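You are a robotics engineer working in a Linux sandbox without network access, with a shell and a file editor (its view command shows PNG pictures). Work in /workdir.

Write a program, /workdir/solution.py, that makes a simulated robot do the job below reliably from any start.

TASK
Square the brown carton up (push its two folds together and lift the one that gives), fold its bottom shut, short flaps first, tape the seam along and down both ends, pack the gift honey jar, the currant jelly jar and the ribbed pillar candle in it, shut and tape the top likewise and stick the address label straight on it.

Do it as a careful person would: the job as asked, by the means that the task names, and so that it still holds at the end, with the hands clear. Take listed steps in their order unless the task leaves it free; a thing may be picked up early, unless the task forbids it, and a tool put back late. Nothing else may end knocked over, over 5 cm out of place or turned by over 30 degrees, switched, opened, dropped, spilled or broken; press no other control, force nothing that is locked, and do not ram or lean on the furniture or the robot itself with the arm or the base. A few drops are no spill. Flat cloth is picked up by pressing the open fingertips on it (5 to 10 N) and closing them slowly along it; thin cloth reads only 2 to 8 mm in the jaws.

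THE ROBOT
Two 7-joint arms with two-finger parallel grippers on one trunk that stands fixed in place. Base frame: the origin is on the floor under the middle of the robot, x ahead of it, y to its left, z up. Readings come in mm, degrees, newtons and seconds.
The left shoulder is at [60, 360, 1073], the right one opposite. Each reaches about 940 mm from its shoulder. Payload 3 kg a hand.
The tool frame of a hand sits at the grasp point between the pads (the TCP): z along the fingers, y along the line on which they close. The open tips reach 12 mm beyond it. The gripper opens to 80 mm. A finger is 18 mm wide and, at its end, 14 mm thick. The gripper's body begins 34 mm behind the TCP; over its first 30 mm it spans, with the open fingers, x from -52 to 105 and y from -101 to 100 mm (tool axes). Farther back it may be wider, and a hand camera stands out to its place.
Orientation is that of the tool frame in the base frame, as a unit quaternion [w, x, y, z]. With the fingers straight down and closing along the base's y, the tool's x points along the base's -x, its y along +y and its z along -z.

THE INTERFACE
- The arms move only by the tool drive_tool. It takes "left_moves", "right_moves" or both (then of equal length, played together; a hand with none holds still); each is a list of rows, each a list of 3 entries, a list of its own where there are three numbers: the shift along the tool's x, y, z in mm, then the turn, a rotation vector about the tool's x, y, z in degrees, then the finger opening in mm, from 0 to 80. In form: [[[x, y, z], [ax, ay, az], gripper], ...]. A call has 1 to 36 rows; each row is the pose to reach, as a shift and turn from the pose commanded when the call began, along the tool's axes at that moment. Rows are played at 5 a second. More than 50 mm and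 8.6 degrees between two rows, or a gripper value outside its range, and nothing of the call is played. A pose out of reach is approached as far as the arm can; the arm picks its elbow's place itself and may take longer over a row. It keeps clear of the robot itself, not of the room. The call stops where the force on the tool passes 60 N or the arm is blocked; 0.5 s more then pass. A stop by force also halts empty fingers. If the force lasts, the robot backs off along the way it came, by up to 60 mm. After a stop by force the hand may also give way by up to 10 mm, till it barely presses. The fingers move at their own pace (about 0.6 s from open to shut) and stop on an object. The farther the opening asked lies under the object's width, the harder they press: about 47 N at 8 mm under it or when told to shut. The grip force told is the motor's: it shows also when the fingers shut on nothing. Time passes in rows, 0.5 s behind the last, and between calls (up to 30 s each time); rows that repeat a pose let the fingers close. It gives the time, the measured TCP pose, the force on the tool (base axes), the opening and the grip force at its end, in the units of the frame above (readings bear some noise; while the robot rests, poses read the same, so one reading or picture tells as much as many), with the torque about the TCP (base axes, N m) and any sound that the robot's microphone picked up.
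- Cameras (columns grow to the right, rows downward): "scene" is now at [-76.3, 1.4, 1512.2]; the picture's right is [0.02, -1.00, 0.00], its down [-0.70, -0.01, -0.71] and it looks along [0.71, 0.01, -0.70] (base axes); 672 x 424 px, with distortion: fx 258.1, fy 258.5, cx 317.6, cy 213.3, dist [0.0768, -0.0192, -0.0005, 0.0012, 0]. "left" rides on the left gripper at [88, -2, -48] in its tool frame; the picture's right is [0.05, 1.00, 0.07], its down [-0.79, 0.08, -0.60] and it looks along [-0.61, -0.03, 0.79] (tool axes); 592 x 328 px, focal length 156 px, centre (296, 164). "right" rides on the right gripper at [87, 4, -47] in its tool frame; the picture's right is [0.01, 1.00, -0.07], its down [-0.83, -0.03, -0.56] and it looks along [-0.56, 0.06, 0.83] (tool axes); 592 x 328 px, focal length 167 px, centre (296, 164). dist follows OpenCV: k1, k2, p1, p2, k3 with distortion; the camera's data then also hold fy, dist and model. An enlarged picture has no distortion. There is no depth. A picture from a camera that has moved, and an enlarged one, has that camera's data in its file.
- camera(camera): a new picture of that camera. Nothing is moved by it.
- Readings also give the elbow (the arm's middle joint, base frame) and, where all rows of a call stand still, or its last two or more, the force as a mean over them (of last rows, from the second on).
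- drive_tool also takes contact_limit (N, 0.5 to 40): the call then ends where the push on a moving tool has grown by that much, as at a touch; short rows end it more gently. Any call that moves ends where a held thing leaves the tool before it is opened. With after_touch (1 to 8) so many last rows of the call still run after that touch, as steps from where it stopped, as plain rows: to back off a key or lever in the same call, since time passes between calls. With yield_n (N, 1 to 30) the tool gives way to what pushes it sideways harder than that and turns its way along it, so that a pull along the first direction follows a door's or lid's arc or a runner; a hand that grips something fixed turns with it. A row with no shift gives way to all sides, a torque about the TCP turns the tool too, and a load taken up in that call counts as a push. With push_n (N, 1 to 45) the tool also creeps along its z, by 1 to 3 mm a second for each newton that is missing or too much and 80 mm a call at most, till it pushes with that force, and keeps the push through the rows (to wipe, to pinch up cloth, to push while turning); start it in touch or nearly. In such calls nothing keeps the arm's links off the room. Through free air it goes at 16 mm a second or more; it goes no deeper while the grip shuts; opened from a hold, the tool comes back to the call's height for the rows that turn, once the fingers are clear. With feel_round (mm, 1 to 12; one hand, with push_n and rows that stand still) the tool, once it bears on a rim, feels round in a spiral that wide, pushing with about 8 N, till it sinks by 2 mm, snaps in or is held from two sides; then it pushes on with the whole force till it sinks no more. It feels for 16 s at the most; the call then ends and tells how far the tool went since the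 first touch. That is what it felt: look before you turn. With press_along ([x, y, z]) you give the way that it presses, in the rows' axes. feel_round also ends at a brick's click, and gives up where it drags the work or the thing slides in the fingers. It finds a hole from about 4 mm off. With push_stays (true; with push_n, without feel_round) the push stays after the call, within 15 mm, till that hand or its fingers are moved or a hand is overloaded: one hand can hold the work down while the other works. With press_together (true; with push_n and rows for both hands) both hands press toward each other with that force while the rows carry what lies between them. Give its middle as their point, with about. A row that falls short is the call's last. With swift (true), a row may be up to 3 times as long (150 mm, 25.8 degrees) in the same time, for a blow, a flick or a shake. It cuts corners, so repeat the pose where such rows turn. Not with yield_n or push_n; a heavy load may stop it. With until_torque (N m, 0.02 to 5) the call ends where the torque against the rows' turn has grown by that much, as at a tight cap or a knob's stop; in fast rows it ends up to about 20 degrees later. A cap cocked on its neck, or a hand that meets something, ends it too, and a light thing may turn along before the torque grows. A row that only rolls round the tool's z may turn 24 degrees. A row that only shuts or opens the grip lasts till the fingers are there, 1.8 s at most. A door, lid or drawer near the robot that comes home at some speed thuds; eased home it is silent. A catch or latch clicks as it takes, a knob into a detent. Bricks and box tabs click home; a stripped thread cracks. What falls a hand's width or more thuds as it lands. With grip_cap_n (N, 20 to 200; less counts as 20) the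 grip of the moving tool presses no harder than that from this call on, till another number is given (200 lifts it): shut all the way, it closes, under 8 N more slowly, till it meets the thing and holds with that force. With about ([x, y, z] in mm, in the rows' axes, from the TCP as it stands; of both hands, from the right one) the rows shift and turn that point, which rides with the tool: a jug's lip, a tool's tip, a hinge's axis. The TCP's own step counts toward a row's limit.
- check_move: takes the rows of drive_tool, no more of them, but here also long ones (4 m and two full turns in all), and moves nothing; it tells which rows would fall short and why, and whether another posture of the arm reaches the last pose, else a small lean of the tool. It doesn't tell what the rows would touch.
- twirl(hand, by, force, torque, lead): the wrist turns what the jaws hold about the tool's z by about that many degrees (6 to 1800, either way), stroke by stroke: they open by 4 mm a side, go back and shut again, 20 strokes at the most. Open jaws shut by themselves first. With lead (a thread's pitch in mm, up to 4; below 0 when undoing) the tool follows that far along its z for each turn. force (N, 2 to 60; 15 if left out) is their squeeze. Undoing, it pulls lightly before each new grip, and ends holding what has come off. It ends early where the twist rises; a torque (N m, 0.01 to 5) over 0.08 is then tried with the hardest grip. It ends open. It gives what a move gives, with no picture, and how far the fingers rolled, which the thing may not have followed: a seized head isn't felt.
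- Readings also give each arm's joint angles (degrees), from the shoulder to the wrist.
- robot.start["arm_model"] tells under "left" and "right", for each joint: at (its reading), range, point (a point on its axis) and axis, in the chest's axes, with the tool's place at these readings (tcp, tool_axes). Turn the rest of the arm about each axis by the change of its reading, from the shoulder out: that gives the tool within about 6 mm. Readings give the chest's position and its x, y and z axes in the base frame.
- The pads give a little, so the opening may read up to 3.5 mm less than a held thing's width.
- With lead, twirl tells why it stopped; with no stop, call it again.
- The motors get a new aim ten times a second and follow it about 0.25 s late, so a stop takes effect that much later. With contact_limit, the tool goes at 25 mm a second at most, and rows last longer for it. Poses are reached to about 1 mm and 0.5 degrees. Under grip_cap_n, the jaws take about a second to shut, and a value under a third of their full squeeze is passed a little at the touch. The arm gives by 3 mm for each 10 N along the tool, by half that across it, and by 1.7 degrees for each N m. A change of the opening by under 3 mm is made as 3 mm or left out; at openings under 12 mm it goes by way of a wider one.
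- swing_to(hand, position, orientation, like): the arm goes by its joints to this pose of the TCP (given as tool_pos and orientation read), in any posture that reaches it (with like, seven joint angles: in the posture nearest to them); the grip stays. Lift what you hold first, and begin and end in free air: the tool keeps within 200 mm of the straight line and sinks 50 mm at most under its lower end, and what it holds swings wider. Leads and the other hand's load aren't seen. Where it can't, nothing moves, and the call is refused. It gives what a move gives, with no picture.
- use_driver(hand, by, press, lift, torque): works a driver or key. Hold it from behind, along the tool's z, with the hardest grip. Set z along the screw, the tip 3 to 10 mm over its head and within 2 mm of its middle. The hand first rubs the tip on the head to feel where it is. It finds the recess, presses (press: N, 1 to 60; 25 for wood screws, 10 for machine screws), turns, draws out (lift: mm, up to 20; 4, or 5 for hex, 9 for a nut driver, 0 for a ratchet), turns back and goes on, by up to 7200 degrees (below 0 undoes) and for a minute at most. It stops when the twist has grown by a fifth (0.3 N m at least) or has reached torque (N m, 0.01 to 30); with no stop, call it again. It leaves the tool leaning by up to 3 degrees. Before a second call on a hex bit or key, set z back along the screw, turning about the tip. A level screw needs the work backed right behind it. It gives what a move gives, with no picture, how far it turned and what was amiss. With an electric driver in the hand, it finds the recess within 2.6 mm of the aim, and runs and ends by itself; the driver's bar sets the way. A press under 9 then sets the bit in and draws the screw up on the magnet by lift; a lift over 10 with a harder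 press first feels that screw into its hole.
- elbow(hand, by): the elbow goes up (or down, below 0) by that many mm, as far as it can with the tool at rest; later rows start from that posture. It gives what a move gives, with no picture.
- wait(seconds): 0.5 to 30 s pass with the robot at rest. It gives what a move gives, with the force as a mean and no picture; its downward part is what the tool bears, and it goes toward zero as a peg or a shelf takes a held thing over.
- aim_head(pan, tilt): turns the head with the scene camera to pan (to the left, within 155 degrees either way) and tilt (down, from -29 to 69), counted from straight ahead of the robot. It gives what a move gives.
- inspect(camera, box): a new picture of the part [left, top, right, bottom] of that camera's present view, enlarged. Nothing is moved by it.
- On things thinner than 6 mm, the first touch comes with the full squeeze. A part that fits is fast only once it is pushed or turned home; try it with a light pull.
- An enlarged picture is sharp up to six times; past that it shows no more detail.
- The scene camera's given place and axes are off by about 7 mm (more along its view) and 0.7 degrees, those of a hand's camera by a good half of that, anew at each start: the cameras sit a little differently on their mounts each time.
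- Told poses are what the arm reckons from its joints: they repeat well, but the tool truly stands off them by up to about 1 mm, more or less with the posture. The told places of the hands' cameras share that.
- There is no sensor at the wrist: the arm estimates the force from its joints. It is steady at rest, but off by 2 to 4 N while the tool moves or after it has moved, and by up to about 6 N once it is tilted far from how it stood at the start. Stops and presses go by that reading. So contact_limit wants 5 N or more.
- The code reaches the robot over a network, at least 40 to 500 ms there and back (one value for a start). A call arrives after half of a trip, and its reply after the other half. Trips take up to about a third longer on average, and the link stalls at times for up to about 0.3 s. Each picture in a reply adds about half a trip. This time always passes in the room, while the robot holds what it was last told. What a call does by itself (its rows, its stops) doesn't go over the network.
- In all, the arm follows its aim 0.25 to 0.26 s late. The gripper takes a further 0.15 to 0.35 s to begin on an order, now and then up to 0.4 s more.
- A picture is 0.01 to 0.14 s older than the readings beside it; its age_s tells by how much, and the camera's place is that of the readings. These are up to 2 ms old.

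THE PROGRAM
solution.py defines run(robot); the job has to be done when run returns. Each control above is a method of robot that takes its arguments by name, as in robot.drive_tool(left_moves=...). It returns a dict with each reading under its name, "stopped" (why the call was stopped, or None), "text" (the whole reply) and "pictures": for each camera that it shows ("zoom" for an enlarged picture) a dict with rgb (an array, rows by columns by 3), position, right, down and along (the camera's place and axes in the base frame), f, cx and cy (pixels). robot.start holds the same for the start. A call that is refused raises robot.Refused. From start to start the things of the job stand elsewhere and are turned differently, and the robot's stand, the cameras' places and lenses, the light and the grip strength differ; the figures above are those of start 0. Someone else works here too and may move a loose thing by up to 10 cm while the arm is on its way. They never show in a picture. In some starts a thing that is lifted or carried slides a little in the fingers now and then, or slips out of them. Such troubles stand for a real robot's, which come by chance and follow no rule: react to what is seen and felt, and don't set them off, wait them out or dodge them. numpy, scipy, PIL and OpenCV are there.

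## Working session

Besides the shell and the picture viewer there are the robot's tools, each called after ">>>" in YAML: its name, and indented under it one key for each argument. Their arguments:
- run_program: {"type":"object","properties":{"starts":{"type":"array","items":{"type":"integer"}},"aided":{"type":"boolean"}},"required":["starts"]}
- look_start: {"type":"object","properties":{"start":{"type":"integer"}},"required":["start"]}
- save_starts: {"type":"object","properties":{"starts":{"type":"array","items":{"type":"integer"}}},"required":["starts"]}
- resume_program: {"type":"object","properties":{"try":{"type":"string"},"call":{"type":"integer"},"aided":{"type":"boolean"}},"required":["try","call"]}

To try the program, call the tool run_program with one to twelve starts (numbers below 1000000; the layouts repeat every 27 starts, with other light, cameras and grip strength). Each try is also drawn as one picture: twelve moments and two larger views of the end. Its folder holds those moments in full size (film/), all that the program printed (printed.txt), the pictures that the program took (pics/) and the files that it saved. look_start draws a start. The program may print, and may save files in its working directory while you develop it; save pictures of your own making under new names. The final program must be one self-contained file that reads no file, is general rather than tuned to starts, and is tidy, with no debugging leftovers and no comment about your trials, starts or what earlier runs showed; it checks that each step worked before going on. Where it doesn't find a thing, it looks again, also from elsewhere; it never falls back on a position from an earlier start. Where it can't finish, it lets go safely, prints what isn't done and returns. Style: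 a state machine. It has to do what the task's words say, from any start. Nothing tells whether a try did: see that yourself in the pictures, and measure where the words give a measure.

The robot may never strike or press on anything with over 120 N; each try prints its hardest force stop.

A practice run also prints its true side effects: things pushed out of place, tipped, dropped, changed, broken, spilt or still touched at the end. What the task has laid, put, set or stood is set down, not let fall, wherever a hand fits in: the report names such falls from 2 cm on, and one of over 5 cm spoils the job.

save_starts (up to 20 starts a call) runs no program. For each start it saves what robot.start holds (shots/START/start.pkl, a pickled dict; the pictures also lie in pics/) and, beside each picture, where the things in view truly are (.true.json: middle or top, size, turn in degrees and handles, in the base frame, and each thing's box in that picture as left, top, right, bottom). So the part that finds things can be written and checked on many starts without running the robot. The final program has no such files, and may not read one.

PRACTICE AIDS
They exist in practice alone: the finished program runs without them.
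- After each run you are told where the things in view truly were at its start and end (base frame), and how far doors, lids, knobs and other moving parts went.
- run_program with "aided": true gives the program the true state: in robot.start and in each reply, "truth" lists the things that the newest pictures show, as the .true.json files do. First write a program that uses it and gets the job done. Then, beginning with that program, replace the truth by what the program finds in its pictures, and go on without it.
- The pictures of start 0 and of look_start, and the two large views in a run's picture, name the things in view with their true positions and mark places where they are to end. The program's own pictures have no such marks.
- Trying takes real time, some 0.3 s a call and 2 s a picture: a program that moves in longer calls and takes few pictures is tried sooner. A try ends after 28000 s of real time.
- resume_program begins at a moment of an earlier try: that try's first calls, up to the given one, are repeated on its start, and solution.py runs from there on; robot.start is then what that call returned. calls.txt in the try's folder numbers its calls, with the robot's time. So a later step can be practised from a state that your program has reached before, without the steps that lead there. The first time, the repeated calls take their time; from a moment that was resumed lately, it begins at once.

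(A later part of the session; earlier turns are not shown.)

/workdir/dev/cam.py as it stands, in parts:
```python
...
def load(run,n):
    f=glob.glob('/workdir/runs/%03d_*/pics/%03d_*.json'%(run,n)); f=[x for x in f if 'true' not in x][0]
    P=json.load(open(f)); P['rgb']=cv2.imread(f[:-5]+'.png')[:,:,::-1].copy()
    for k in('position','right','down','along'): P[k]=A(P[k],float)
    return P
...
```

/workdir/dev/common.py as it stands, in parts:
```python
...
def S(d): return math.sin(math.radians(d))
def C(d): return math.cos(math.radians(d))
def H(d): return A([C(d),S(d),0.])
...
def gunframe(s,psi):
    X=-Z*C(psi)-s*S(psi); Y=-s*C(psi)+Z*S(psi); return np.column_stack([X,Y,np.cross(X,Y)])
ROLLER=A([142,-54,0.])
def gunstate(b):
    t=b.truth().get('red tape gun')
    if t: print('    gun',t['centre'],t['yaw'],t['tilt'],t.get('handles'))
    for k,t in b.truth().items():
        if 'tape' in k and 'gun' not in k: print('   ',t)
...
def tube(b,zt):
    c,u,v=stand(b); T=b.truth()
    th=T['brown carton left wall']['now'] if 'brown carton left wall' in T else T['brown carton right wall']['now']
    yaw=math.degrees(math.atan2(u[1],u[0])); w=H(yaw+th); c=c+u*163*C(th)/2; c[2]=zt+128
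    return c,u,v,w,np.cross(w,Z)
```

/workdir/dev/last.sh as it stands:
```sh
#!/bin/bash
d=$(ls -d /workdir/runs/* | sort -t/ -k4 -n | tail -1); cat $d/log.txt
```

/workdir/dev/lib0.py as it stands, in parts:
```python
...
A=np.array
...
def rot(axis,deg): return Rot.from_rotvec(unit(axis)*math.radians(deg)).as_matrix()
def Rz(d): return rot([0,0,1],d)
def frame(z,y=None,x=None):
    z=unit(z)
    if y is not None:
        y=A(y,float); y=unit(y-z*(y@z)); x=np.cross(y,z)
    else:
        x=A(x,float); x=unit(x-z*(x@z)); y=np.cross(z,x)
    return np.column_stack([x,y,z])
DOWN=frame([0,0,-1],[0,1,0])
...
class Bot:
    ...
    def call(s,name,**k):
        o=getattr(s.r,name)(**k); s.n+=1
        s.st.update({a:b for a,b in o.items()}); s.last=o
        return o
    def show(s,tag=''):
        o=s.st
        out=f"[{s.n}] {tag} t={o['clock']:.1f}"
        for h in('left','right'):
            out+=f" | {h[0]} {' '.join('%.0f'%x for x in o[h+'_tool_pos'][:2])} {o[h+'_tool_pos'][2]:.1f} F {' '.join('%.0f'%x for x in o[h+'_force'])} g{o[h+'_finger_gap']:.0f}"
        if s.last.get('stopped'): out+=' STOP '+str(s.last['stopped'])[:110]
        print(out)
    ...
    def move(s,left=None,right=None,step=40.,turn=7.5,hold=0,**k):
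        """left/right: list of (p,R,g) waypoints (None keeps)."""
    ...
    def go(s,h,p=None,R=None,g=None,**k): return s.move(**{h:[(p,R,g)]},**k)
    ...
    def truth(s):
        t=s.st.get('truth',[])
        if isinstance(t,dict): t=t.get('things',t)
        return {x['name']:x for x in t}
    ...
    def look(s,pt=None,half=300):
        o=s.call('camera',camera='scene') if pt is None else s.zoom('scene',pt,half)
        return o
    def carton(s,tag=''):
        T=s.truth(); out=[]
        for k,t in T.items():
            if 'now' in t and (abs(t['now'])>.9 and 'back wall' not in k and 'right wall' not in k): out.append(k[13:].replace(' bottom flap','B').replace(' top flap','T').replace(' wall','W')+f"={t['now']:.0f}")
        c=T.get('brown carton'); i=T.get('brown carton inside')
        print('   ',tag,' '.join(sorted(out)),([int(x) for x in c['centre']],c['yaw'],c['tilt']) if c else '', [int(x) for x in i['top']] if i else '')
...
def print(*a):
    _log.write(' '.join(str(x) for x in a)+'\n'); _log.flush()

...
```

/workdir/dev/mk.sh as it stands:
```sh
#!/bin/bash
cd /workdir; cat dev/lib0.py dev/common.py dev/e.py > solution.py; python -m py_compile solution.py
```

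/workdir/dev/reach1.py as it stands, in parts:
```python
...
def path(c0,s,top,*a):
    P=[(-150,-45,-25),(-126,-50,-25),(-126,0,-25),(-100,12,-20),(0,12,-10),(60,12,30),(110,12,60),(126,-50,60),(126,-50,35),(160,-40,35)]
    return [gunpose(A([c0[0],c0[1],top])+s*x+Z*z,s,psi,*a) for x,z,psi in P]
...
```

```bash
cd /workdir; dev/last.sh; python dev/mont.py -c 2 -w 500 last4
```

```text
[3] above t=113.8 | l 791 137 1020.5 F 1 1 -2 g80 | r 791 -174 1041.2 F 0 0 -2 g80
[-137.0, -55.7, 128.7, 56.1, 40.3, 83.3, -33.8]
[5] hold t=118.2 | l 790 138 1020.7 F 1 1 -0 g80 | r 625 -91 915.6 F -0 0 4 g76
     backB=-72 frontB=-72 leftB=93 leftW=88 rightB=92 ([605, -123, 859], -36.0, 90) [653, -57, 901]
[32.0, 21.6, -7.2, 116.0, 10.9, 35.7, -37.0]
[9] -60 t=122.1 | l 772 113 946.5 F 1 2 0 g80 | r 625 -91 915.5 F -0 -0 3 g76
     backB=-62 frontB=-72 leftB=93 leftW=88 rightB=92 ([605, -124, 859], -36.0, 90) [653, -57, 901]
[10] -30 t=124.3 | l 755 90 978.2 F 3 3 -0 g80 | r 624 -91 915.4 F -1 -1 4 g76
     backB=-31 frontB=-72 leftB=93 leftW=88 rightB=92 ([605, -124, 859], -36.0, 90) [653, -57, 901]
[11] 0 t=126.4 | l 732 58 978.8 F 1 2 0 g80 | r 624 -91 915.4 F -1 -1 3 g76
     frontB=-72 leftB=93 leftW=88 rightB=92 ([605, -124, 859], -36.0, 90) [653, -57, 901]
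[12] 20 t=128.3 | l 718 40 973.1 F 1 2 1 g80 | r 624 -91 915.4 F -1 -1 3 g76
     backB=19 frontB=-72 leftB=93 leftW=88 rightB=92 ([605, -124, 859], -36.0, 90) [653, -57, 901]
[13] 50 t=130.6 | l 708 24 934.2 F 1 1 3 g80 | r 625 -91 915.6 F -0 -0 3 g76
     backB=49 frontB=-72 leftB=93 leftW=88 rightB=92 ([605, -123, 859], -36.0, 90) [653, -57, 901]
[14] 70 t=132.1 | l 705 20 919.0 F -1 -0 5 g80 | r 625 -91 915.8 F 1 1 2 g76
     backB=67 frontB=-72 leftB=93 leftW=88 rightB=92 ([605, -123, 859], -36.0, 90) [653, -57, 901]
    A off backB=67 backT=1 frontB=-72 leftB=87 leftW=88 rightB=89 ([606, -123, 859], -36.0, 90) [653, -56, 901]
[17] B down t=138.1 | l 703 17 905.4 F 1 0 6 g80 | r 511 -247 1019.3 F 1 -0 -1 g80
     backB=90 frontB=-72 leftB=90 leftW=88 rightB=90 ([605, -123, 859], -36.0, 90) [653, -57, 901]
17
[19] -60 t=141.5 | l 704 18 905.4 F 2 1 6 g80 | r 529 -222 945.2 F -0 -2 -2 g80
     backB=90 frontB=-60 leftB=90 leftW=88 rightB=90 ([606, -123, 859], -36.0, 90) [653, -56, 901]
[20] -30 t=143.8 | l 704 18 905.4 F 2 1 6 g80 | r 546 -199 976.7 F -0 -2 -2 g80
     backB=90 frontB=-30 leftB=90 leftW=88 rightB=90 ([606, -123, 859], -36.0, 90) [654, -56, 901]
[21] 0 t=145.8 | l 704 18 905.5 F 2 1 6 g80 | r 569 -167 978.3 F 0 -4 1 g80
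     backB=90 backT=1 frontB=-1 leftB=90 leftW=88 rightB=90 ([606, -122, 859], -36.0, 90) [654, -56, 901]
[22] 20 t=147.7 | l 704 18 905.5 F 2 1 6 g80 | r 582 -149 971.9 F 0 -2 2 g80
     backB=90 backT=1 frontB=20 leftB=90 leftW=88 rightB=90 ([606, -122, 859], -36.0, 90) [654, -56, 901]
[23] 50 t=150.0 | l 704 18 905.5 F 2 1 6 g80 | r 593 -134 933.2 F 2 -2 4 g80
     backB=90 frontB=49 leftB=90 leftW=88 rightB=90 ([606, -123, 859], -36.0, 90) [654, -56, 901]
[24] 70 t=151.5 | l 703 17 905.4 F 1 -0 6 g80 | r 595 -132 917.5 F 2 0 6 g80
     backB=90 frontB=66 frontT=1 leftB=90 leftW=88 rightB=90 ([605, -124, 859], -36.0, 90) [653, -57, 901]
[25] 90 t=153.0 | l 702 16 905.4 F -0 -2 6 g80 | r 596 -129 904.9 F 3 2 8 g80
     backB=90 frontB=89 frontT=2 leftB=90 leftW=88 rightB=90 ([605, -124, 859], -36.0, 90) [652, -58, 901]
    rest backB=30 frontB=22 leftB=84 leftW=90 rightB=86 ([611, -117, 859], -37.0, 90) [660, -52, 901]
/workdir/runs/035_start9 (1000, 626) ['083_zoom.png', '092_zoom.png', '106_zoom.png', '108_zoom.png']
```

View /tmp/m.png

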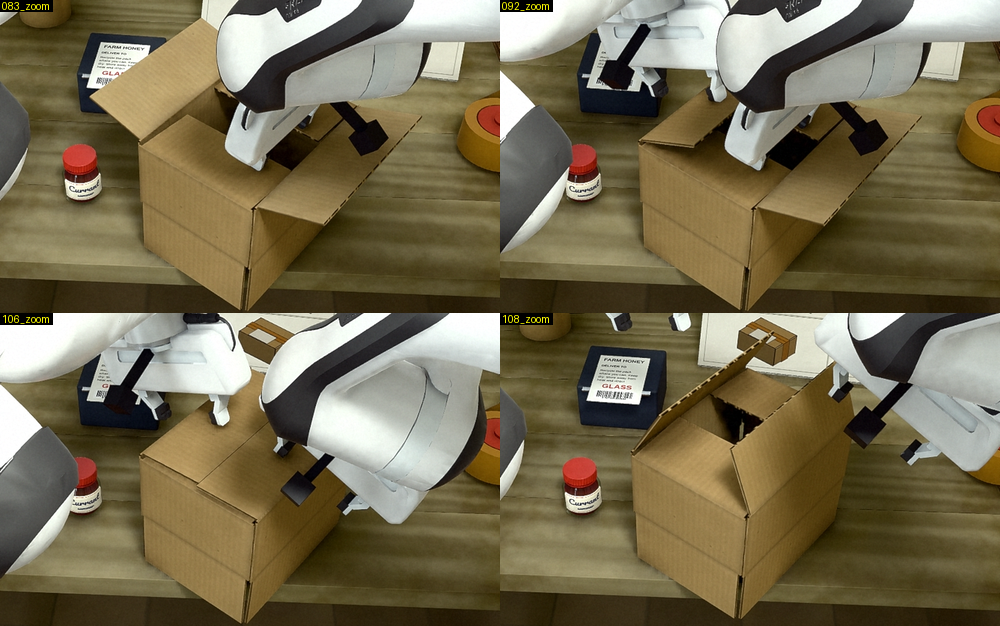

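```bash
cd /workdir
cat dev/reach1.py; tail -32 runs/035_start9/calls.txt | tr '\n' ';'; cat runs/029_start18/log.txt | head -40; ls runs/029_start18 runs/029_start18/pics runs/030_start18/pics; python dev/mont.py -c 2 -w 700 -r 30 last2
```

```text
import sys; sys.path.insert(0,'/workdir/dev')
from reach2 import *
def gunpose(c,s,psi,opt,gx,beta):
    F=gunframe(s,psi); Rg=rot([0,1,0],-beta)@np.diag([-opt,opt,-1.])
    return c+F@(A([gx,-18,0])-ROLLER),F@Rg
def path(c0,s,top,*a):
    P=[(-150,-45,-25),(-126,-50,-25),(-126,0,-25),(-100,12,-20),(0,12,-10),(60,12,30),(110,12,60),(126,-50,60),(126,-50,35),(160,-40,35)]
    return [gunpose(A([c0[0],c0[1],top])+s*x+Z*z,s,psi,*a) for x,z,psi in P]
print(gunpose(A([0,0,0]),H(90),0,1,-55,30)[1][:,2]*100)
for opt,gx,beta in((1,-55,0),(1,-55,15),(1,-85,30),(-1,-55,25)):
  for al in(105,120,135,150,165):
    out=[]
    for c0 in((660,-60),(660,-200),(720,-130)):
        for top in(918,840): out.append(margin('right',path(c0,H(al),top,opt,gx,beta),6)[0])
    print(opt,gx,beta,al,out)
50 105.0 s drive_tool;51 105.2 s inspect;52 108.5 s drive_tool;53 108.7 s inspect;54 109.0 s camera;55 110.6 s drive_tool;56 113.8 s drive_tool;57 115.9 s drive_tool;58 118.2 s drive_tool;59 118.4 s camera;60 118.6 s inspect;61 120.2 s drive_tool;62 122.1 s drive_tool;63 124.3 s drive_tool;64 126.4 s drive_tool;65 128.3 s drive_tool;66 130.6 s drive_tool;67 132.1 s drive_tool;68 132.2 s inspect;69 134.2 s drive_tool;70 138.1 s drive_tool;71 139.6 s drive_tool;72 141.5 s drive_tool;73 143.8 s drive_tool;74 145.8 s drive_tool;75 147.7 s drive_tool;76 150.0 s drive_tool;77 151.5 s drive_tool;78 153.0 s drive_tool;79 153.1 s inspect;80 155.4 s drive_tool;81 155.6 s inspect;[5] grasp t=12.3 | l 656 46 762.3 F -0 1 1 g30 | r 762 -511 767.8 F -0 -0 0 g22
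41.4
[6] lifted t=14.4 | l 656 46 762.3 F -0 1 1 g30 | r 762 -511 827.7 F 0 0 -4 g22
[-0.24, 0.28, 0.06]
    gun [785.0, -457.0, 828.0] 49.0 0 [[737.0, -539.0, 827.0]]
[9] upright t=22.1 | l 656 46 762.3 F -0 1 1 g30 | r 707 -214 1040.5 F -3 -1 -6 g22
[-17.8, 20.2, 18.5, 119.2, 109.8, 66.4, 16.1] [0.75, 0.16, -0.37]
    gun [737.0, -231.0, 994.0] -30.0 90 [[696.0, -207.0, 1077.0]]
[13] touch t=27.9 | l 656 46 762.8 F 1 1 0 g30 | r 708 -214 959.8 F -2 -0 -4 g22 STOP stopped in row 14 (right hand): the force on the tool changed by as much as was asked; the commanded pose now 
.0]
chest position: [0.1, 0.1, 1073.1]
chest axes: [[1.0, 0.0, -0.0001], [0.0, 1.0, 0.0], [0.0001, 0.0, 1.0]]
head pan, tilt: [4.8, 42.3]
stopped in row 14 (right hand): the force on the tool changed by as much as was asked; the commanded pose now lies on the row's line, as far along as the tool got
roller [ 2.24046867  0.1921144  -0.7304453 ]
[14] press t=29.6 | l 656 46 765.1 F -0 2 4 g30 | r 705 -213 957.7 F -3 -0 4 g22
[16] 30 t=31.7 | l 656 46 765.0 F 0 2 4 g30 | r 679 -199 957.7 F -3 -2 5 g22
[0.51, -0.38, -0.42] []
[17] 60 t=33.5 | l 656 46 764.6 F 1 2 3 g30 | r 654 -184 958.0 F -2 -2 5 g22
[0.47, -0.39, -0.37] []
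[18] 90 t=35.2 | l 656 46 763.8 F 1 2 2 g30 | r 628 -169 958.4 F 0 -1 6 g22
[0.56, -0.42, -0.18] []
    gun [659.0, -187.0, 913.0] -30.0 90 [[615.0, -162.0, 994.0]]
     leftW=2 ([665, -23, 741], -82.0, 0) [623, -29, 823]
runs/029_start18:
calls.txt
film
film.png
log.txt
pics
printed.txt
solution.py

runs/029_start18/pics:
000_left.json
000_left.png
000_right.json
000_right.png
000_scene.json
000_scene.png
005_right.json
005_right.png
009_zoom.json
009_zoom.png
013_zoom.json
013_zoom.png
015_zoom.json
015_zoom.png
019_zoom.json
019_zoom.png
024_zoom.json
024_zoom.png

runs/030_start18/pics:
025_zoom.json
025_zoom.png
027_left.json
027_left.png
030_zoom.json
030_zoom.png
032_zoom.json
032_zoom.png
034_zoom.json
034_zoom.png
037_scene.json
037_scene.png
038_zoom.json
038_zoom.png
/workdir/runs/030_start18 (1400, 441) ['037_scene.png', '038_zoom.png']
```

View /tmp/m.png

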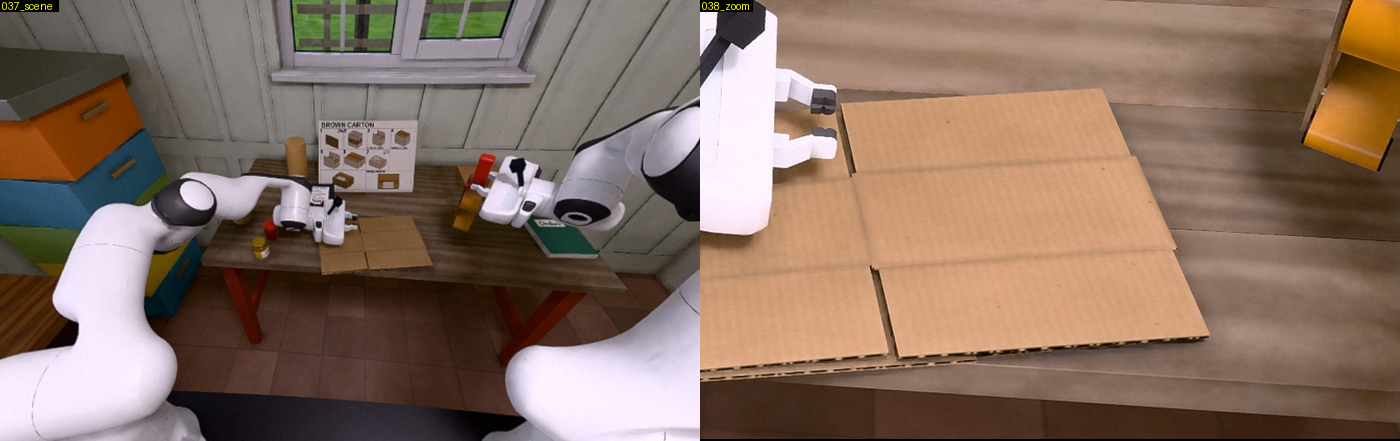

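```bash
cd /workdir; python dev/mont.py -c 2 -w 640 runs/029_start18/pics/005_right.png runs/029_start18/pics/009_zoom.png runs/029_start18/pics/015_zoom.png runs/030_start18/pics/030_zoom.png;  ls runs/00[2-6]*/pics | tr '\n' ' ' | sed 's/[0-9a-z_]*\.json//g'; sed -n '/^def run/,$p' runs/029_start18/solution.py
```

```text
/workdir/runs/035_start9 (1280, 802) ['005_right.png', '009_zoom.png', '015_zoom.png', '030_zoom.png']
runs/002_start1/pics:  000_left.png  000_right.png  000_scene.png  runs/003_start1/pics:  000_left.png  000_right.png  000_scene.png  001_zoom.png  002_zoom.png  003_zoom.png  004_zoom.png  005_zoom.png  runs/004_start1/pics:  000_left.png  000_right.png  000_scene.png  002_zoom.png  003_right.png  004_zoom.png  005_zoom.png  008_zoom.png  010_zoom.png  014_zoom.png  015_zoom.png  runs/005_start1/pics:  000_left.png  000_right.png  000_scene.png  003_zoom.png  006_zoom.png  008_zoom.png  011_zoom.png  runs/006_start9/pics:  000_left.png  000_right.png  000_scene.png  002_scene.png def run(robot):
    b=Bot(robot); zt=b.truth()['brown carton inside']['top'][2]-83
    u,v,c0=geo(b,zt)
    G=Rz(49); g0=A([784,-457,768.]); GX=-55
    hold=A([GX,-18,0.]); Rg=np.diag([-1,1,-1.])
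    p=g0+G@hold; R=G@Rg
    Rl=frame(-Z*C(25)+u*S(25),x=u); pl=c0-u*70+Z*25
    b.move(right=[(p+Z*150,R,60),(p+Z*40,R,60)],left=[(pl+Z*150,Rl,30),(pl+Z*20,Rl,30)])
    b.go('left',pl-Z*10,step=2,contact_limit=12)
    b.go('right',p,step=10); b.call('camera',camera='right'); b.go('right',g=0,hold=3); b.show('grasp'); print(b.st['right_grasp_force'])
    b.go('right',p+Z*60,step=15,hold=3); b.show('lifted'); print(b.st['right_torque']); b.look(g0+Z*60,200); gunstate(b)
    s=H(150)
    def pose(c,psi):
        F=gunframe(s,psi); return c+F@(hold-ROLLER),F@Rg,0
    c=c0+u*215+v*40+Z*(12+12)
    b.go('right',p+Z*250)
    b.move(right=[pose(c+Z*80,20)],hold=2); b.show('upright'); print(b.st['right_joint angles'],b.st['right_torque']); b.look(c+Z*150,300); gunstate(b)
    b.move(right=[pose(c+Z*20,20)],hold=2); b.look(c+Z*20,110)
    o=b.move(right=[pose(c-Z*15,20)],step=2,contact_limit=6); b.show('touch'); print(o['text'][-300:])
    pp,RR=b.pose('right'); cc=pp+RR@Rg@(ROLLER-hold); print('roller',cc-c); c[2]=cc[2]
    b.move(right=[pose(c-Z*5,20)],step=2,hold=2); b.show('press'); b.look(c+Z*20,110)
    for d in(30,60,90):
        o=b.move(right=[pose(c+s*d-Z*5,20)],step=8,hold=1); b.show(d); print(b.st['right_torque'],[l for l in o['text'].split('\n') if 'sound' in l.lower() or 'hear' in l.lower()])
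    c=c+s*90; b.look(c+Z*20,130); gunstate(b); b.carton()
```

View /tmp/m.png

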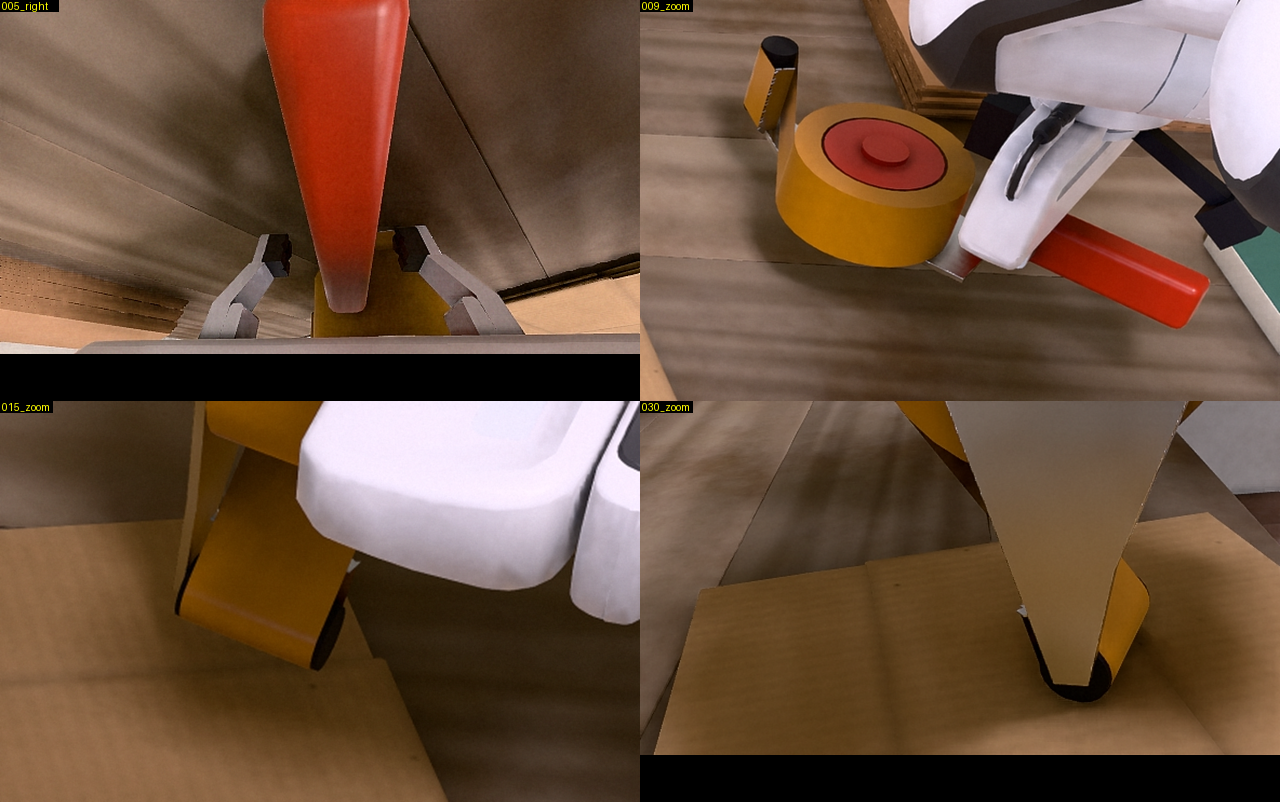

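```bash
cd /workdir; python dev/mont.py -c 3 -w 520 runs/004_start1/pics/00[2458]_zoom.png runs/004_start1/pics/01[045]_zoom.png runs/005_start1/pics/00[368]_zoom.png runs/005_start1/pics/011_zoom.png runs/003_start1/pics/001_zoom.png
```

```text
/workdir/runs/035_start9 (1560, 1266) ['002_zoom.png', '004_zoom.png', '005_zoom.png', '008_zoom.png', '010_zoom.png', '014_zoom.png', '015_zoom.png', '003_zoom.png', '006_zoom.png', '008_zoom.png', '011_zoom.png', '001_zoom.png']
```

View /tmp/m.png

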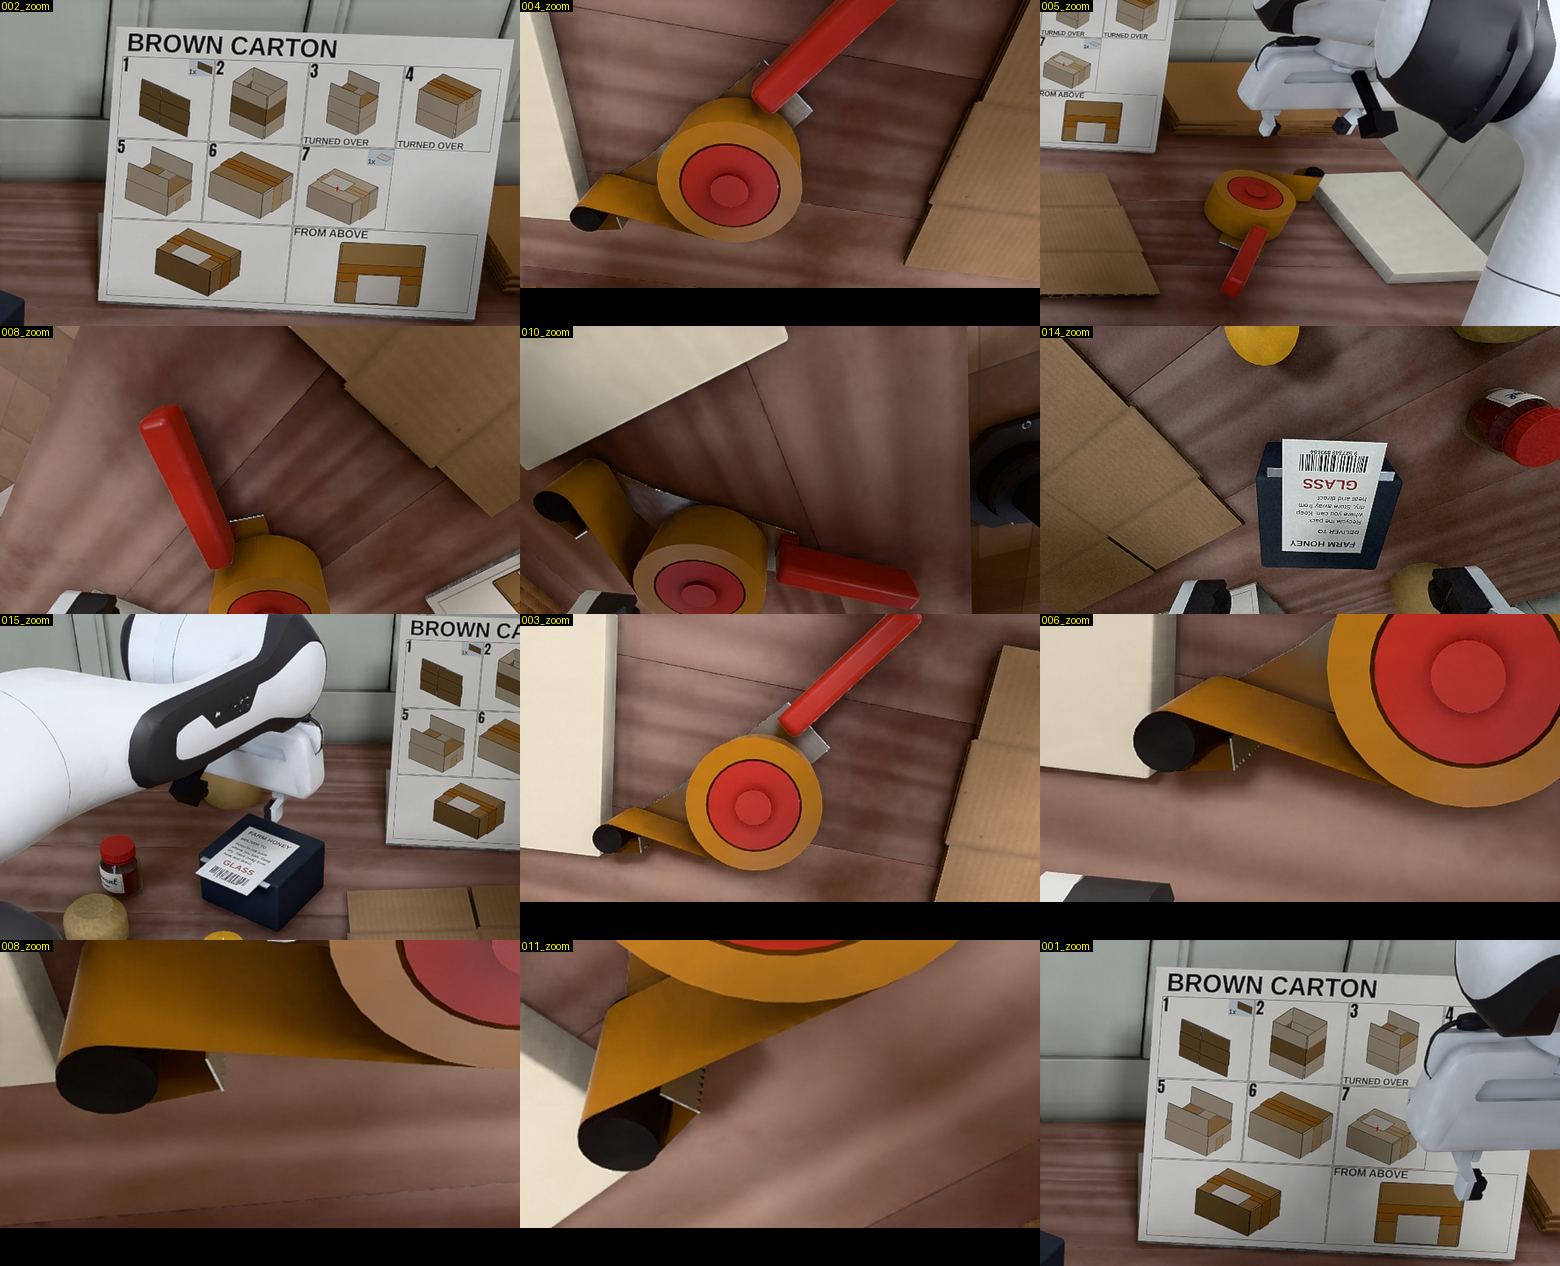

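```bash
cd /workdir; cat >> dev/common.py <<'E'
def gunpose(c,s,psi,gx=-55,beta=0):
    F=gunframe(s,psi); Rg=rot([0,1,0],-beta)@np.diag([-1,1,-1.])
    return c+F@(A([gx,-18,0])-ROLLER),F@Rg,0
def heard(o): return [l for l in o['text'].split('\n') if not l.startswith(('clock','left_','right_','chest','head'))]
E
cat > dev/e.py <<'E'
def run(robot):
    b=Bot(robot); zt=730; b.call('camera',camera='scene'); b.grip['left']=b.grip['right']=80
    c,u,v,w,n=tube(b,zt); top=c+Z*51.7
    pr,Rr=b.cmd['right']; b.move(right=[(A([450,-420,1100]),DOWN)])
    RL=frame(-Z*C(10)+u*S(10),x=-u); pl=top-u*85-v*5+Z*13
    b.move(left=[(pl+Z*120,RL,80),(pl+Z*75,)]); b.go('left',pl+Z*3,step=10); b.carton()
    b.move(left=[(pl+Z*3,)]*5,push_n=25,push_stays=True); b.show('hold'); b.carton(); b.call('camera',camera='scene'); b.call('camera',camera='right'); gunstate(b)
    t=b.truth()['red tape gun']; G=Rz(t['yaw']); g0=A(t['centre'],float)
    p=g0+G@A([-55,-18,0.]); R=G@np.diag([-1,1,-1.])
    b.move(right=[(p+Z*150,R,60),(p+Z*40,R,60)]); b.go('right',p,step=10); b.go('right',g=0,hold=3,grip_cap_n=200); b.show('grasp'); print(b.st['right_grasp_force'])
    b.go('right',p+Z*250)
    s=-u; wall=top+u*(113.6+12)
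    b.move(right=[gunpose(wall+u*40+Z*40,s,-25),gunpose(wall+u*25-Z*45,s,-25)],hold=2); b.show('ready'); print(b.st['right_joint angles'],b.n); b.look(c+Z*100,400); gunstate(b)
    for d in(0,4,8,12):
        o=b.move(right=[gunpose(wall-u*d-Z*45,s,-25)],step=4,hold=2); b.show(d); print(heard(o))
    for z in(-30,-15,0):
        o=b.move(right=[gunpose(wall-u*12+Z*z,s,-25)],step=5,hold=2); b.show(z); print(heard(o))
    for a in(30,60,90):
        o=b.move(right=[gunpose(wall-u*12+u*C(a)*0+Z*S(a)*7-u*(a/90)**2*10,s,-25+a/9)],step=3,hold=2); b.show(a); print(heard(o))
    for d in(50,80):
        o=b.move(right=[gunpose(wall-u*d+Z*7,s,-15)],step=8,hold=2); b.show(d); print(heard(o))
    b.look(wall,200); b.carton(); gunstate(b); b.call('camera',camera='left')
E
dev/mk.sh
```

```text
(no output)
```

>>> resume_program:
  try: "035_start9"
  call: 81
  aided: true

```text
start 9: the program crashed; ended at 156 s after 1 calls; force stops 0; side effects: none; picture: runs/036_start9/film.png
truly, at the start (base frame, mm): gift honey jar middle [807.0, 313.0, 765.0], turned -30.0 degrees; brown carton inside top [646.0, -42.0, 814.0], turned -86.0 degrees; currant jelly jar middle [709.0, 159.0, 765.0], turned -72.0 degrees; ribbed pillar candle middle [638.0, 315.0, 760.0], turned -141.0 degrees; address label middle [903.0, 125.0, 805.0], turned -94.0 degrees; brown carton front bottom flap middle [599.0, -45.0, 732.0], turned to 0.0 degrees (shut 90.0, open 0.0); brown carton left bottom flap middle [601.0, -15.0, 739.0], turned to 0.0 degrees (shut 90.0, open 0.0); brown carton back bottom flap middle [611.0, -205.0, 741.0], turned to 0.0 degrees (shut 90.0, open 0.0); brown carton left wall middle [686.0, -9.0, 739.0], turned to 2.0 degrees (shut 90.0,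 open 0.0); brown carton back wall middle [699.0, -198.0, 741.0], turned to 178.0 degrees (shut 90.0, open 0.0); brown carton left top flap middle [770.0, -3.0, 739.0], turned to 0.0 degrees (shut 90.0, open 0.0); brown carton front top flap middle [776.0, -32.0, 732.0], turned to 0.0 degrees (shut 90.0, open 0.0); brown carton back top flap middle [788.0, -192.0, 741.0], turned to 0.0 degrees (shut 90.0, open 0.0); parcel string ball middle [789.0, 449.0, 760.0], turned -117.0 degrees
truly, at the end (base frame, mm): brown carton middle [611.0, -117.0, 859.0], turned -37.0 degrees; gift honey jar middle [807.0, 313.0, 765.0], turned -30.0 degrees; currant jelly jar middle [709.0, 159.0, 765.0], turned -72.0 degrees; ribbed pillar candle middle [638.0, 315.0, 760.0], turned -141.0 degrees; address label middle [903.0, 125.0, 805.0], turned -94.0 degrees; brown carton back bottom flap middle [697.0, -3.0, 942.0], turned to 29.9 degrees (shut 90.0, open 0.0); brown carton front bottom flap middle [620.0, -105.0, 945.0], turned to 21.8 degrees (shut 90.0, open 0.0); brown carton back wall middle [710.0, 13.0, 859.0], turned to 90.5 degrees (shut 90.0, open 0.0); brown carton left bottom flap middle [603.0, -10.0, 908.0], turned to 84.0 degrees (shut 90.0, open 0.0); brown carton right bottom flap middle [718.0, -94.0, 906.0], turned to 85.6 degrees (shut 90.0, open 0.0); brown carton left wall middle [571.0, 15.0, 859.0], turned to 89.5 degrees (shut 90.0, open 0.0); brown carton right wall middle [750.0, -119.0, 859.0], turned to 89.5 degrees (shut 90.0, open 0.0); brown carton back top flap middle [709.0, 13.0, 770.0], turned to 0.2 degrees (shut 90.0, open 0.0); brown carton front top flap middle [611.0, -117.0, 770.0], turned to 0.8 degrees (shut 90.0, open 0.0); brown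 carton left top flap middle [571.0, 15.0, 774.0], turned to -0.0 degrees (shut 90.0, open 0.0); brown carton right top flap middle [750.0, -119.0, 774.0], turned to -0.0 degrees (shut 90.0, open 0.0)
truly, parts that move: brown carton front bottom flap turns from 90 (shut) to 0 (open) degrees: 0 at the start, -72.5 to 88.9 on the way, 21.8 at the end; brown carton left bottom flap turns from 90 (shut) to 0 (open) degrees: 0 at the start, 0 to 93.1 on the way, 84 at the end; brown carton back bottom flap turns from 90 (shut) to 0 (open) degrees: 0 at the start, -72.3 to 90 on the way, 29.9 at the end; brown carton left wall turns from 90 (shut) to 0 (open) degrees: 2 at the start, 2 to 89.5 on the way, 89.5 at the end; brown carton back wall turns from 90 (shut) to 0 (open) degrees: 178 at the start, 90.5 to 178 on the way, 90.5 at the end; brown carton left top flap turns from 90 (shut) to 0 (open) degrees: 0 at the start, 0 to 0 on the way, -0 at the end; brown carton front top flap turns from 90 (shut) to 0 (open) degrees: 0 at the start, 0 to 2 on the way, 0.8 at the end; brown carton back top flap turns from 90 (shut) to 0 (open) degrees: 0 at the start, 0 to 0.2 on the way, 0.2 at the end
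Traceback (most recent call last):
  File "solution.py", line 211, in run
    c,u,v,w,n=tube(b,zt); top=c+Z*51.7
              ~~~~^^^^^^
  File "solution.py", line 201, in tube
    c,u,v=stand(b); T=b.truth()
          ~~~~~^^^
  File "solution.py", line 184, in stand
    T=b.truth(); c=T['brown carton inside']; u=H(c['yaw']); return A(c['top'],float),u,np.cross(Z,u)
                   ~^^^^^^^^^^^^^^^^^^^^^^^
KeyError: 'brown carton inside'
```

```bash
cd /workdir; dev/last.sh; python dev/mont.py -c 2 -w 600 last4
```

```text
/workdir/runs/036_start9 (1200, 378) ['111_zoom.png', '112_scene.png']
```

View /tmp/m.png

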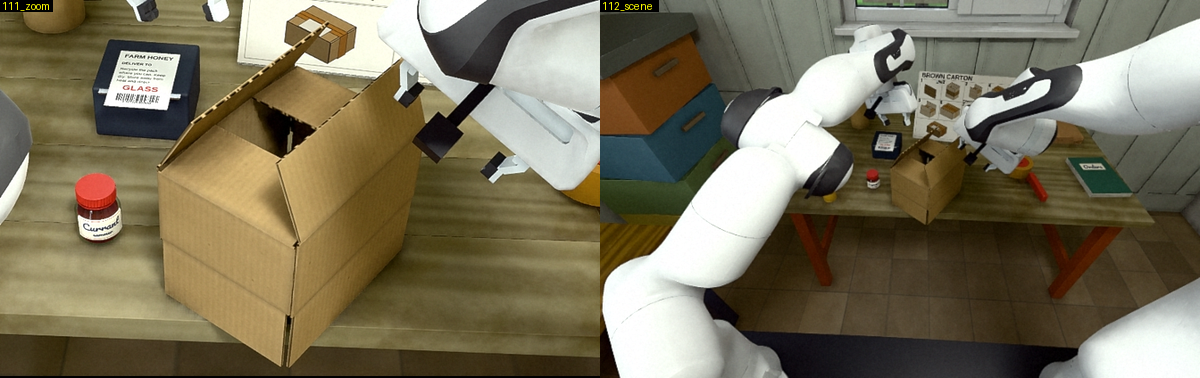

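```bash
cd /workdir; python - <<'E'
s=open('dev/common.py').read()
s=s.replace("""    T=b.truth(); c=T['brown carton inside']; u=H(c['yaw']); return A(c['top'],float),u,np.cross(Z,u)""",
"""    T=b.truth()
    if 'brown carton inside' not in T:
        c=T['brown carton']; u=H(c['yaw']); v=np.cross(Z,u); return A(c['centre'],float)+81.5*v,u,v
    c=T['brown carton inside']; u=H(c['yaw']); return A(c['top'],float),u,np.cross(Z,u)""")
open('dev/common.py','w').write(s)
E
grep -l "tape gun" shots/9/pics/*.true.json shots/*/pics/*scene.true.json | tr '\n' ' '; python - <<'E'
import json,glob
for f in glob.glob('/workdir/shots/9/pics/*.true.json'):
    d=json.load(open(f)); d=d if isinstance(d,list) else d.get('things',d)
    print(f,[t for t in d if 'gun' in t['name']])
E
dev/mk.sh
```

```text
shots/1/pics/000_scene.true.json shots/16/pics/000_scene.true.json shots/5/pics/000_scene.true.json shots/7/pics/000_scene.true.json /workdir/shots/9/pics/000_scene.true.json []
/workdir/shots/9/pics/000_right.true.json []
/workdir/shots/9/pics/000_left.true.json []
```

```bash
cd /workdir; python - <<'E'
s=open('dev/e.py').read()
s=s.replace("b.move(right=[(A([450,-420,1100]),DOWN)])","b.move(right=[(A([680,-400,1000]),DOWN)])")
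s=s.replace("b.call('camera',camera='scene'); b.call('camera',camera='right'); gunstate(b)","b.call('camera',camera='right'); gunstate(b)")
open('dev/e.py','w').write(s)
E
dev/mk.sh
```

```text
(no output)
```

>>> resume_program:
  try: "035_start9"
  call: 81
  aided: true

```text
start 9: the program crashed; ended at 164 s after 6 calls; force stops 1, the hardest at 66 N; side effects: parcel left bottom is still touched; parcel front bottom is still touched; parcel back bottom is still touched; picture: runs/037_start9/film.png
truly, at the start (base frame, mm): gift honey jar middle [807.0, 313.0, 765.0], turned -30.0 degrees; brown carton inside top [646.0, -42.0, 814.0], turned -86.0 degrees; currant jelly jar middle [709.0, 159.0, 765.0], turned -72.0 degrees; ribbed pillar candle middle [638.0, 315.0, 760.0], turned -141.0 degrees; address label middle [903.0, 125.0, 805.0], turned -94.0 degrees; brown carton front bottom flap middle [599.0, -45.0, 732.0], turned to 0.0 degrees (shut 90.0, open 0.0); brown carton left bottom flap middle [601.0, -15.0, 739.0], turned to 0.0 degrees (shut 90.0, open 0.0); brown carton back bottom flap middle [611.0, -205.0, 741.0], turned to 0.0 degrees (shut 90.0, open 0.0); brown carton left wall middle [686.0, -9.0, 739.0], turned to 2.0 degrees (shut 90.0, open 0.0); brown carton back wall middle [699.0, -198.0, 741.0], turned to 178.0 degrees (shut 90.0, open 0.0); brown carton left top flap middle [770.0, -3.0, 739.0], turned to 0.0 degrees (shut 90.0, open 0.0); brown carton front top flap middle [776.0, -32.0, 732.0], turned to 0.0 degrees (shut 90.0, open 0.0); brown carton back top flap middle [788.0, -192.0, 741.0], turned to 0.0 degrees (shut 90.0, open 0.0); parcel string ball middle [789.0, 449.0, 760.0], turned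 -117.0 degrees
truly, at the end (base frame, mm): brown carton middle [653.0, -77.0, 865.0], turned -35.0 degrees; gift honey jar middle [807.0, 313.0, 765.0], turned -30.0 degrees; brown carton inside top [697.0, -8.0, 908.0], turned -35.0 degrees; currant jelly jar middle [709.0, 159.0, 765.0], turned -72.0 degrees; address label middle [903.0, 125.0, 805.0], turned -94.0 degrees; brown carton left bottom flap middle [639.0, 32.0, 907.0], turned to 87.3 degrees (shut 90.0, open 0.0); brown carton left wall middle [609.0, 53.0, 857.0], turned to 89.1 degrees (shut 90.0, open 0.0); brown carton front bottom flap middle [626.0, -108.0, 913.0], turned to -90.2 degrees (shut 90.0, open 0.0); brown carton back bottom flap middle [724.0, 30.0, 936.0], turned to 58.4 degrees (shut 90.0, open 0.0); brown carton left top flap middle [615.0, 50.0, 773.0], turned to -0.1 degrees (shut 90.0, open 0.0); brown carton right bottom flap middle [756.0, -49.0, 917.0], turned to 88.2 degrees (shut 90.0, open 0.0); brown carton front top flap middle [656.0, -85.0, 777.0], turned to -7.6 degrees (shut 90.0, open 0.0); brown carton back wall middle [748.0, 56.0, 867.0], turned to 90.9 degrees (shut 90.0, open 0.0); brown carton right wall middle [792.0, -74.0, 875.0], turned to 89.1 degrees (shut 90.0, open 0.0); brown carton back top flap middle [753.0, 51.0, 779.0], turned to 2.9 degrees (shut 90.0, open 0.0); brown carton right top flap middle [798.0, -77.0, 790.0], turned to 0.1 degrees (shut 90.0, open 0.0)
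truly, parts that move: brown carton front bottom flap turns from 90 (shut) to 0 (open) degrees: 0 at the start, -90.2 to 22 on the way, -90.2 at the end; brown carton left bottom flap turns from 90 (shut) to 0 (open) degrees: 0 at the start, 0 to 87.3 on the way, 87.3 at the end; brown carton back bottom flap turns from 90 (shut) to 0 (open) degrees: 0 at the start, 0 to 58.4 on the way, 58.4 at the end; brown carton left wall turns from 90 (shut) to 0 (open) degrees: 2 at the start, 2 to 89.5 on the way, 89.1 at the end; brown carton back wall turns from 90 (shut) to 0 (open) degrees: 178 at the start, 90.5 to 178 on the way, 90.9 at the end; brown carton left top flap turns from 90 (shut) to 0 (open) degrees: 0 at the start, -0.1 to 0 on the way, -0.1 at the end; brown carton front top flap turns from 90 (shut) to 0 (open) degrees: 0 at the start, -7.6 to 0.8 on the way, -7.6 at the end; brown carton back top flap turns from 90 (shut) to 0 (open) degrees: 0 at the start, 0 to 2.9 on the way, 2.9 at the end
Traceback (most recent call last):
  File "solution.py", line 219, in run
    t=b.truth()['red tape gun']; G=Rz(t['yaw']); g0=A(t['centre'],float)
      ~~~~~~~~~^^^^^^^^^^^^^^^^
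KeyError: 'red tape gun'
```

```bash
cd /workdir; dev/last.sh; python dev/mont.py -c 2 -w 600 last4
```

```text
     backB=31 backT=1 frontB=3 leftB=84 leftW=89 rightB=86 ([632, -101, 859], -32.0, 90) [676, -32, 901]
[5] hold t=163.7 | l 591 -7 920.7 F -2 -1 16 g80 | r 679 -400 1000.4 F 0 -2 -2 g80
     backB=58 backT=3 frontB=-89 frontT=-8 leftB=87 leftW=89 rightB=88 ([653, -77, 866], -35.0, 89) [696, -8, 908]
/workdir/runs/037_start9 (1200, 710) ['112_zoom.png', '113_scene.png', '118_right.png']
```

View /tmp/m.png

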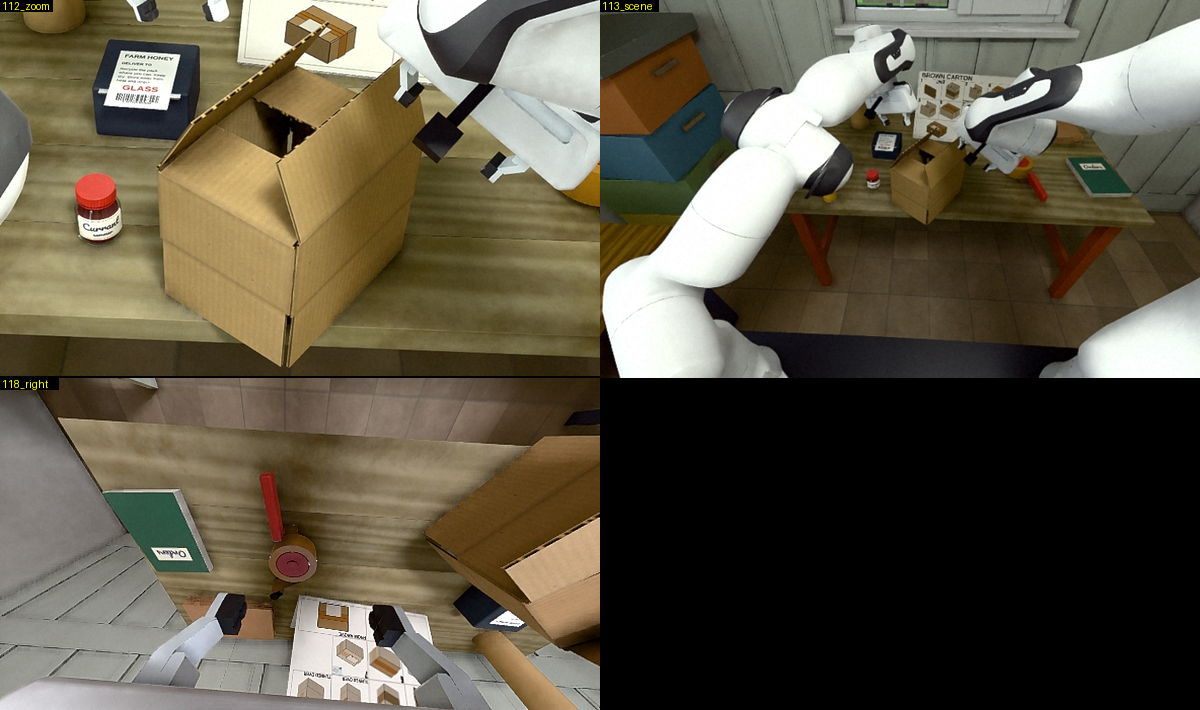

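```bash
cd /workdir; cat dev/cam.py; cat runs/037_start9/pics/118_right.json | head -c 900; python - <<'E'
import sys,json,numpy as np,cv2
sys.path.insert(0,'dev')
from PIL import Image
f='runs/037_start9/pics/118_right'
im=np.array(Image.open(f+'.png').convert('RGB')); J=json.load(open(f+'.json'))
print(J.keys())
r,g,b=[im[...,i].astype(float) for i in range(3)]
m=((r>1.9*g)&(r>1.5*b)&(r>60)).astype(np.uint8)
n,L,st,c=cv2.connectedComponentsWithStats(m)
P=np.array(J['position']);Cm=np.column_stack([J['right'],J['down'],J['along']])
for i in range(1,n):
    if st[i,4]<100: continue
    ys,xs=np.nonzero(L==i)
    for z in(730+40,730+53):
        d=(Cm@np.stack([(xs-J['cx'])/J['f'],(ys-J['cy'])/J['f'],np.ones(len(xs))])).T; W=P+d*((z-P[2])/d[:,2:3])
        print(i,st[i],z,cv2.minAreaRect(W[:,:2].astype(np.float32)))
E
```

```text
import json,numpy as np,cv2,glob
A=np.array
def load(run,n):
    f=glob.glob('/workdir/runs/%03d_*/pics/%03d_*.json'%(run,n)); f=[x for x in f if 'true' not in x][0]
    P=json.load(open(f)); P['rgb']=cv2.imread(f[:-5]+'.png')[:,:,::-1].copy()
    for k in('position','right','down','along'): P[k]=A(P[k],float)
    return P
def ray(P,u,v):
    d=P['right']*(u-P['cx'])/P['f']+P['down']*(v-P['cy'])/P.get('fy',P['f'])+P['along']; return d/np.linalg.norm(d)
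def hit(P,u,v,z):
    d=ray(P,u,v); return P['position']+d*(z-P['position'][2])/d[2]
def tri(obs):
    M=np.zeros((3,3));b=np.zeros(3)
    for P,u,v in obs:
        d=ray(P,u,v); Q=np.eye(3)-np.outer(d,d); M+=Q; b+=Q@P['position']
    return np.linalg.solve(M,b)
def proj(P,X):
    q=(A(X,float)-P['position'])@np.column_stack([P['right'],P['down'],P['along']])
    x,y=q[...,0]/q[...,2],q[...,1]/q[...,2]
    if 'dist' in P:
        k1,k2,p1,p2,k3=P['dist']; r=x*x+y*y; s=1+k1*r+k2*r*r+k3*r**3
        x,y=x*s+2*p1*x*y+p2*(r+2*x*x),y*s+p1*(r+2*y*y)+2*p2*x*y
    return np.stack([P['cx']+P['f']*x,P['cy']+P.get('fy',P['f'])*y],-1)
def rect(P,o,ex,ey,xr,yr,s):
    xs=np.arange(xr[0],xr[1],1/s); ys=np.arange(yr[1],yr[0],-1/s); X,Y=np.meshgrid(xs,ys)
    uv=proj(P,A(o)+X[...,None]*A(ex)+Y[...,None]*A(ey)).astype(np.float32)
    return cv2.remap(P['rgb'],uv[...,0],uv[...,1],cv2.INTER_LINEAR)
{"position": [592.1, -405.7, 1050.5], "right": [-0.0396, 0.9985, -0.0387], "down": [0.8301, 0.0545, 0.5548], "along": [0.556, -0.0102, -0.8311], "f": 154.7, "cx": 296.0, "cy": 164.0, "age_s": 0.076}dict_keys(['position', 'right', 'down', 'along', 'f', 'cx', 'cy', 'age_s'])
1 [256  93  25  69 947] 770 ((707.421875, -463.380859375), (136.3635711669922, 29.169851303100586), 7.831245422363281)
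1 [256  93  25  69 947] 783 ((702.0772705078125, -460.7075500488281), (130.04368591308594, 27.81796646118164), 7.831256866455078)
4 [272 172  32  25 601] 770 ((840.73193359375, -427.4230041503906), (75.78428649902344, 74.89276885986328), 3.711810350418091)
4 [272 172  32  25 601] 783 ((829.208740234375, -426.4161682128906), (72.27196502685547, 71.42179107666016), 3.7118234634399414)
```

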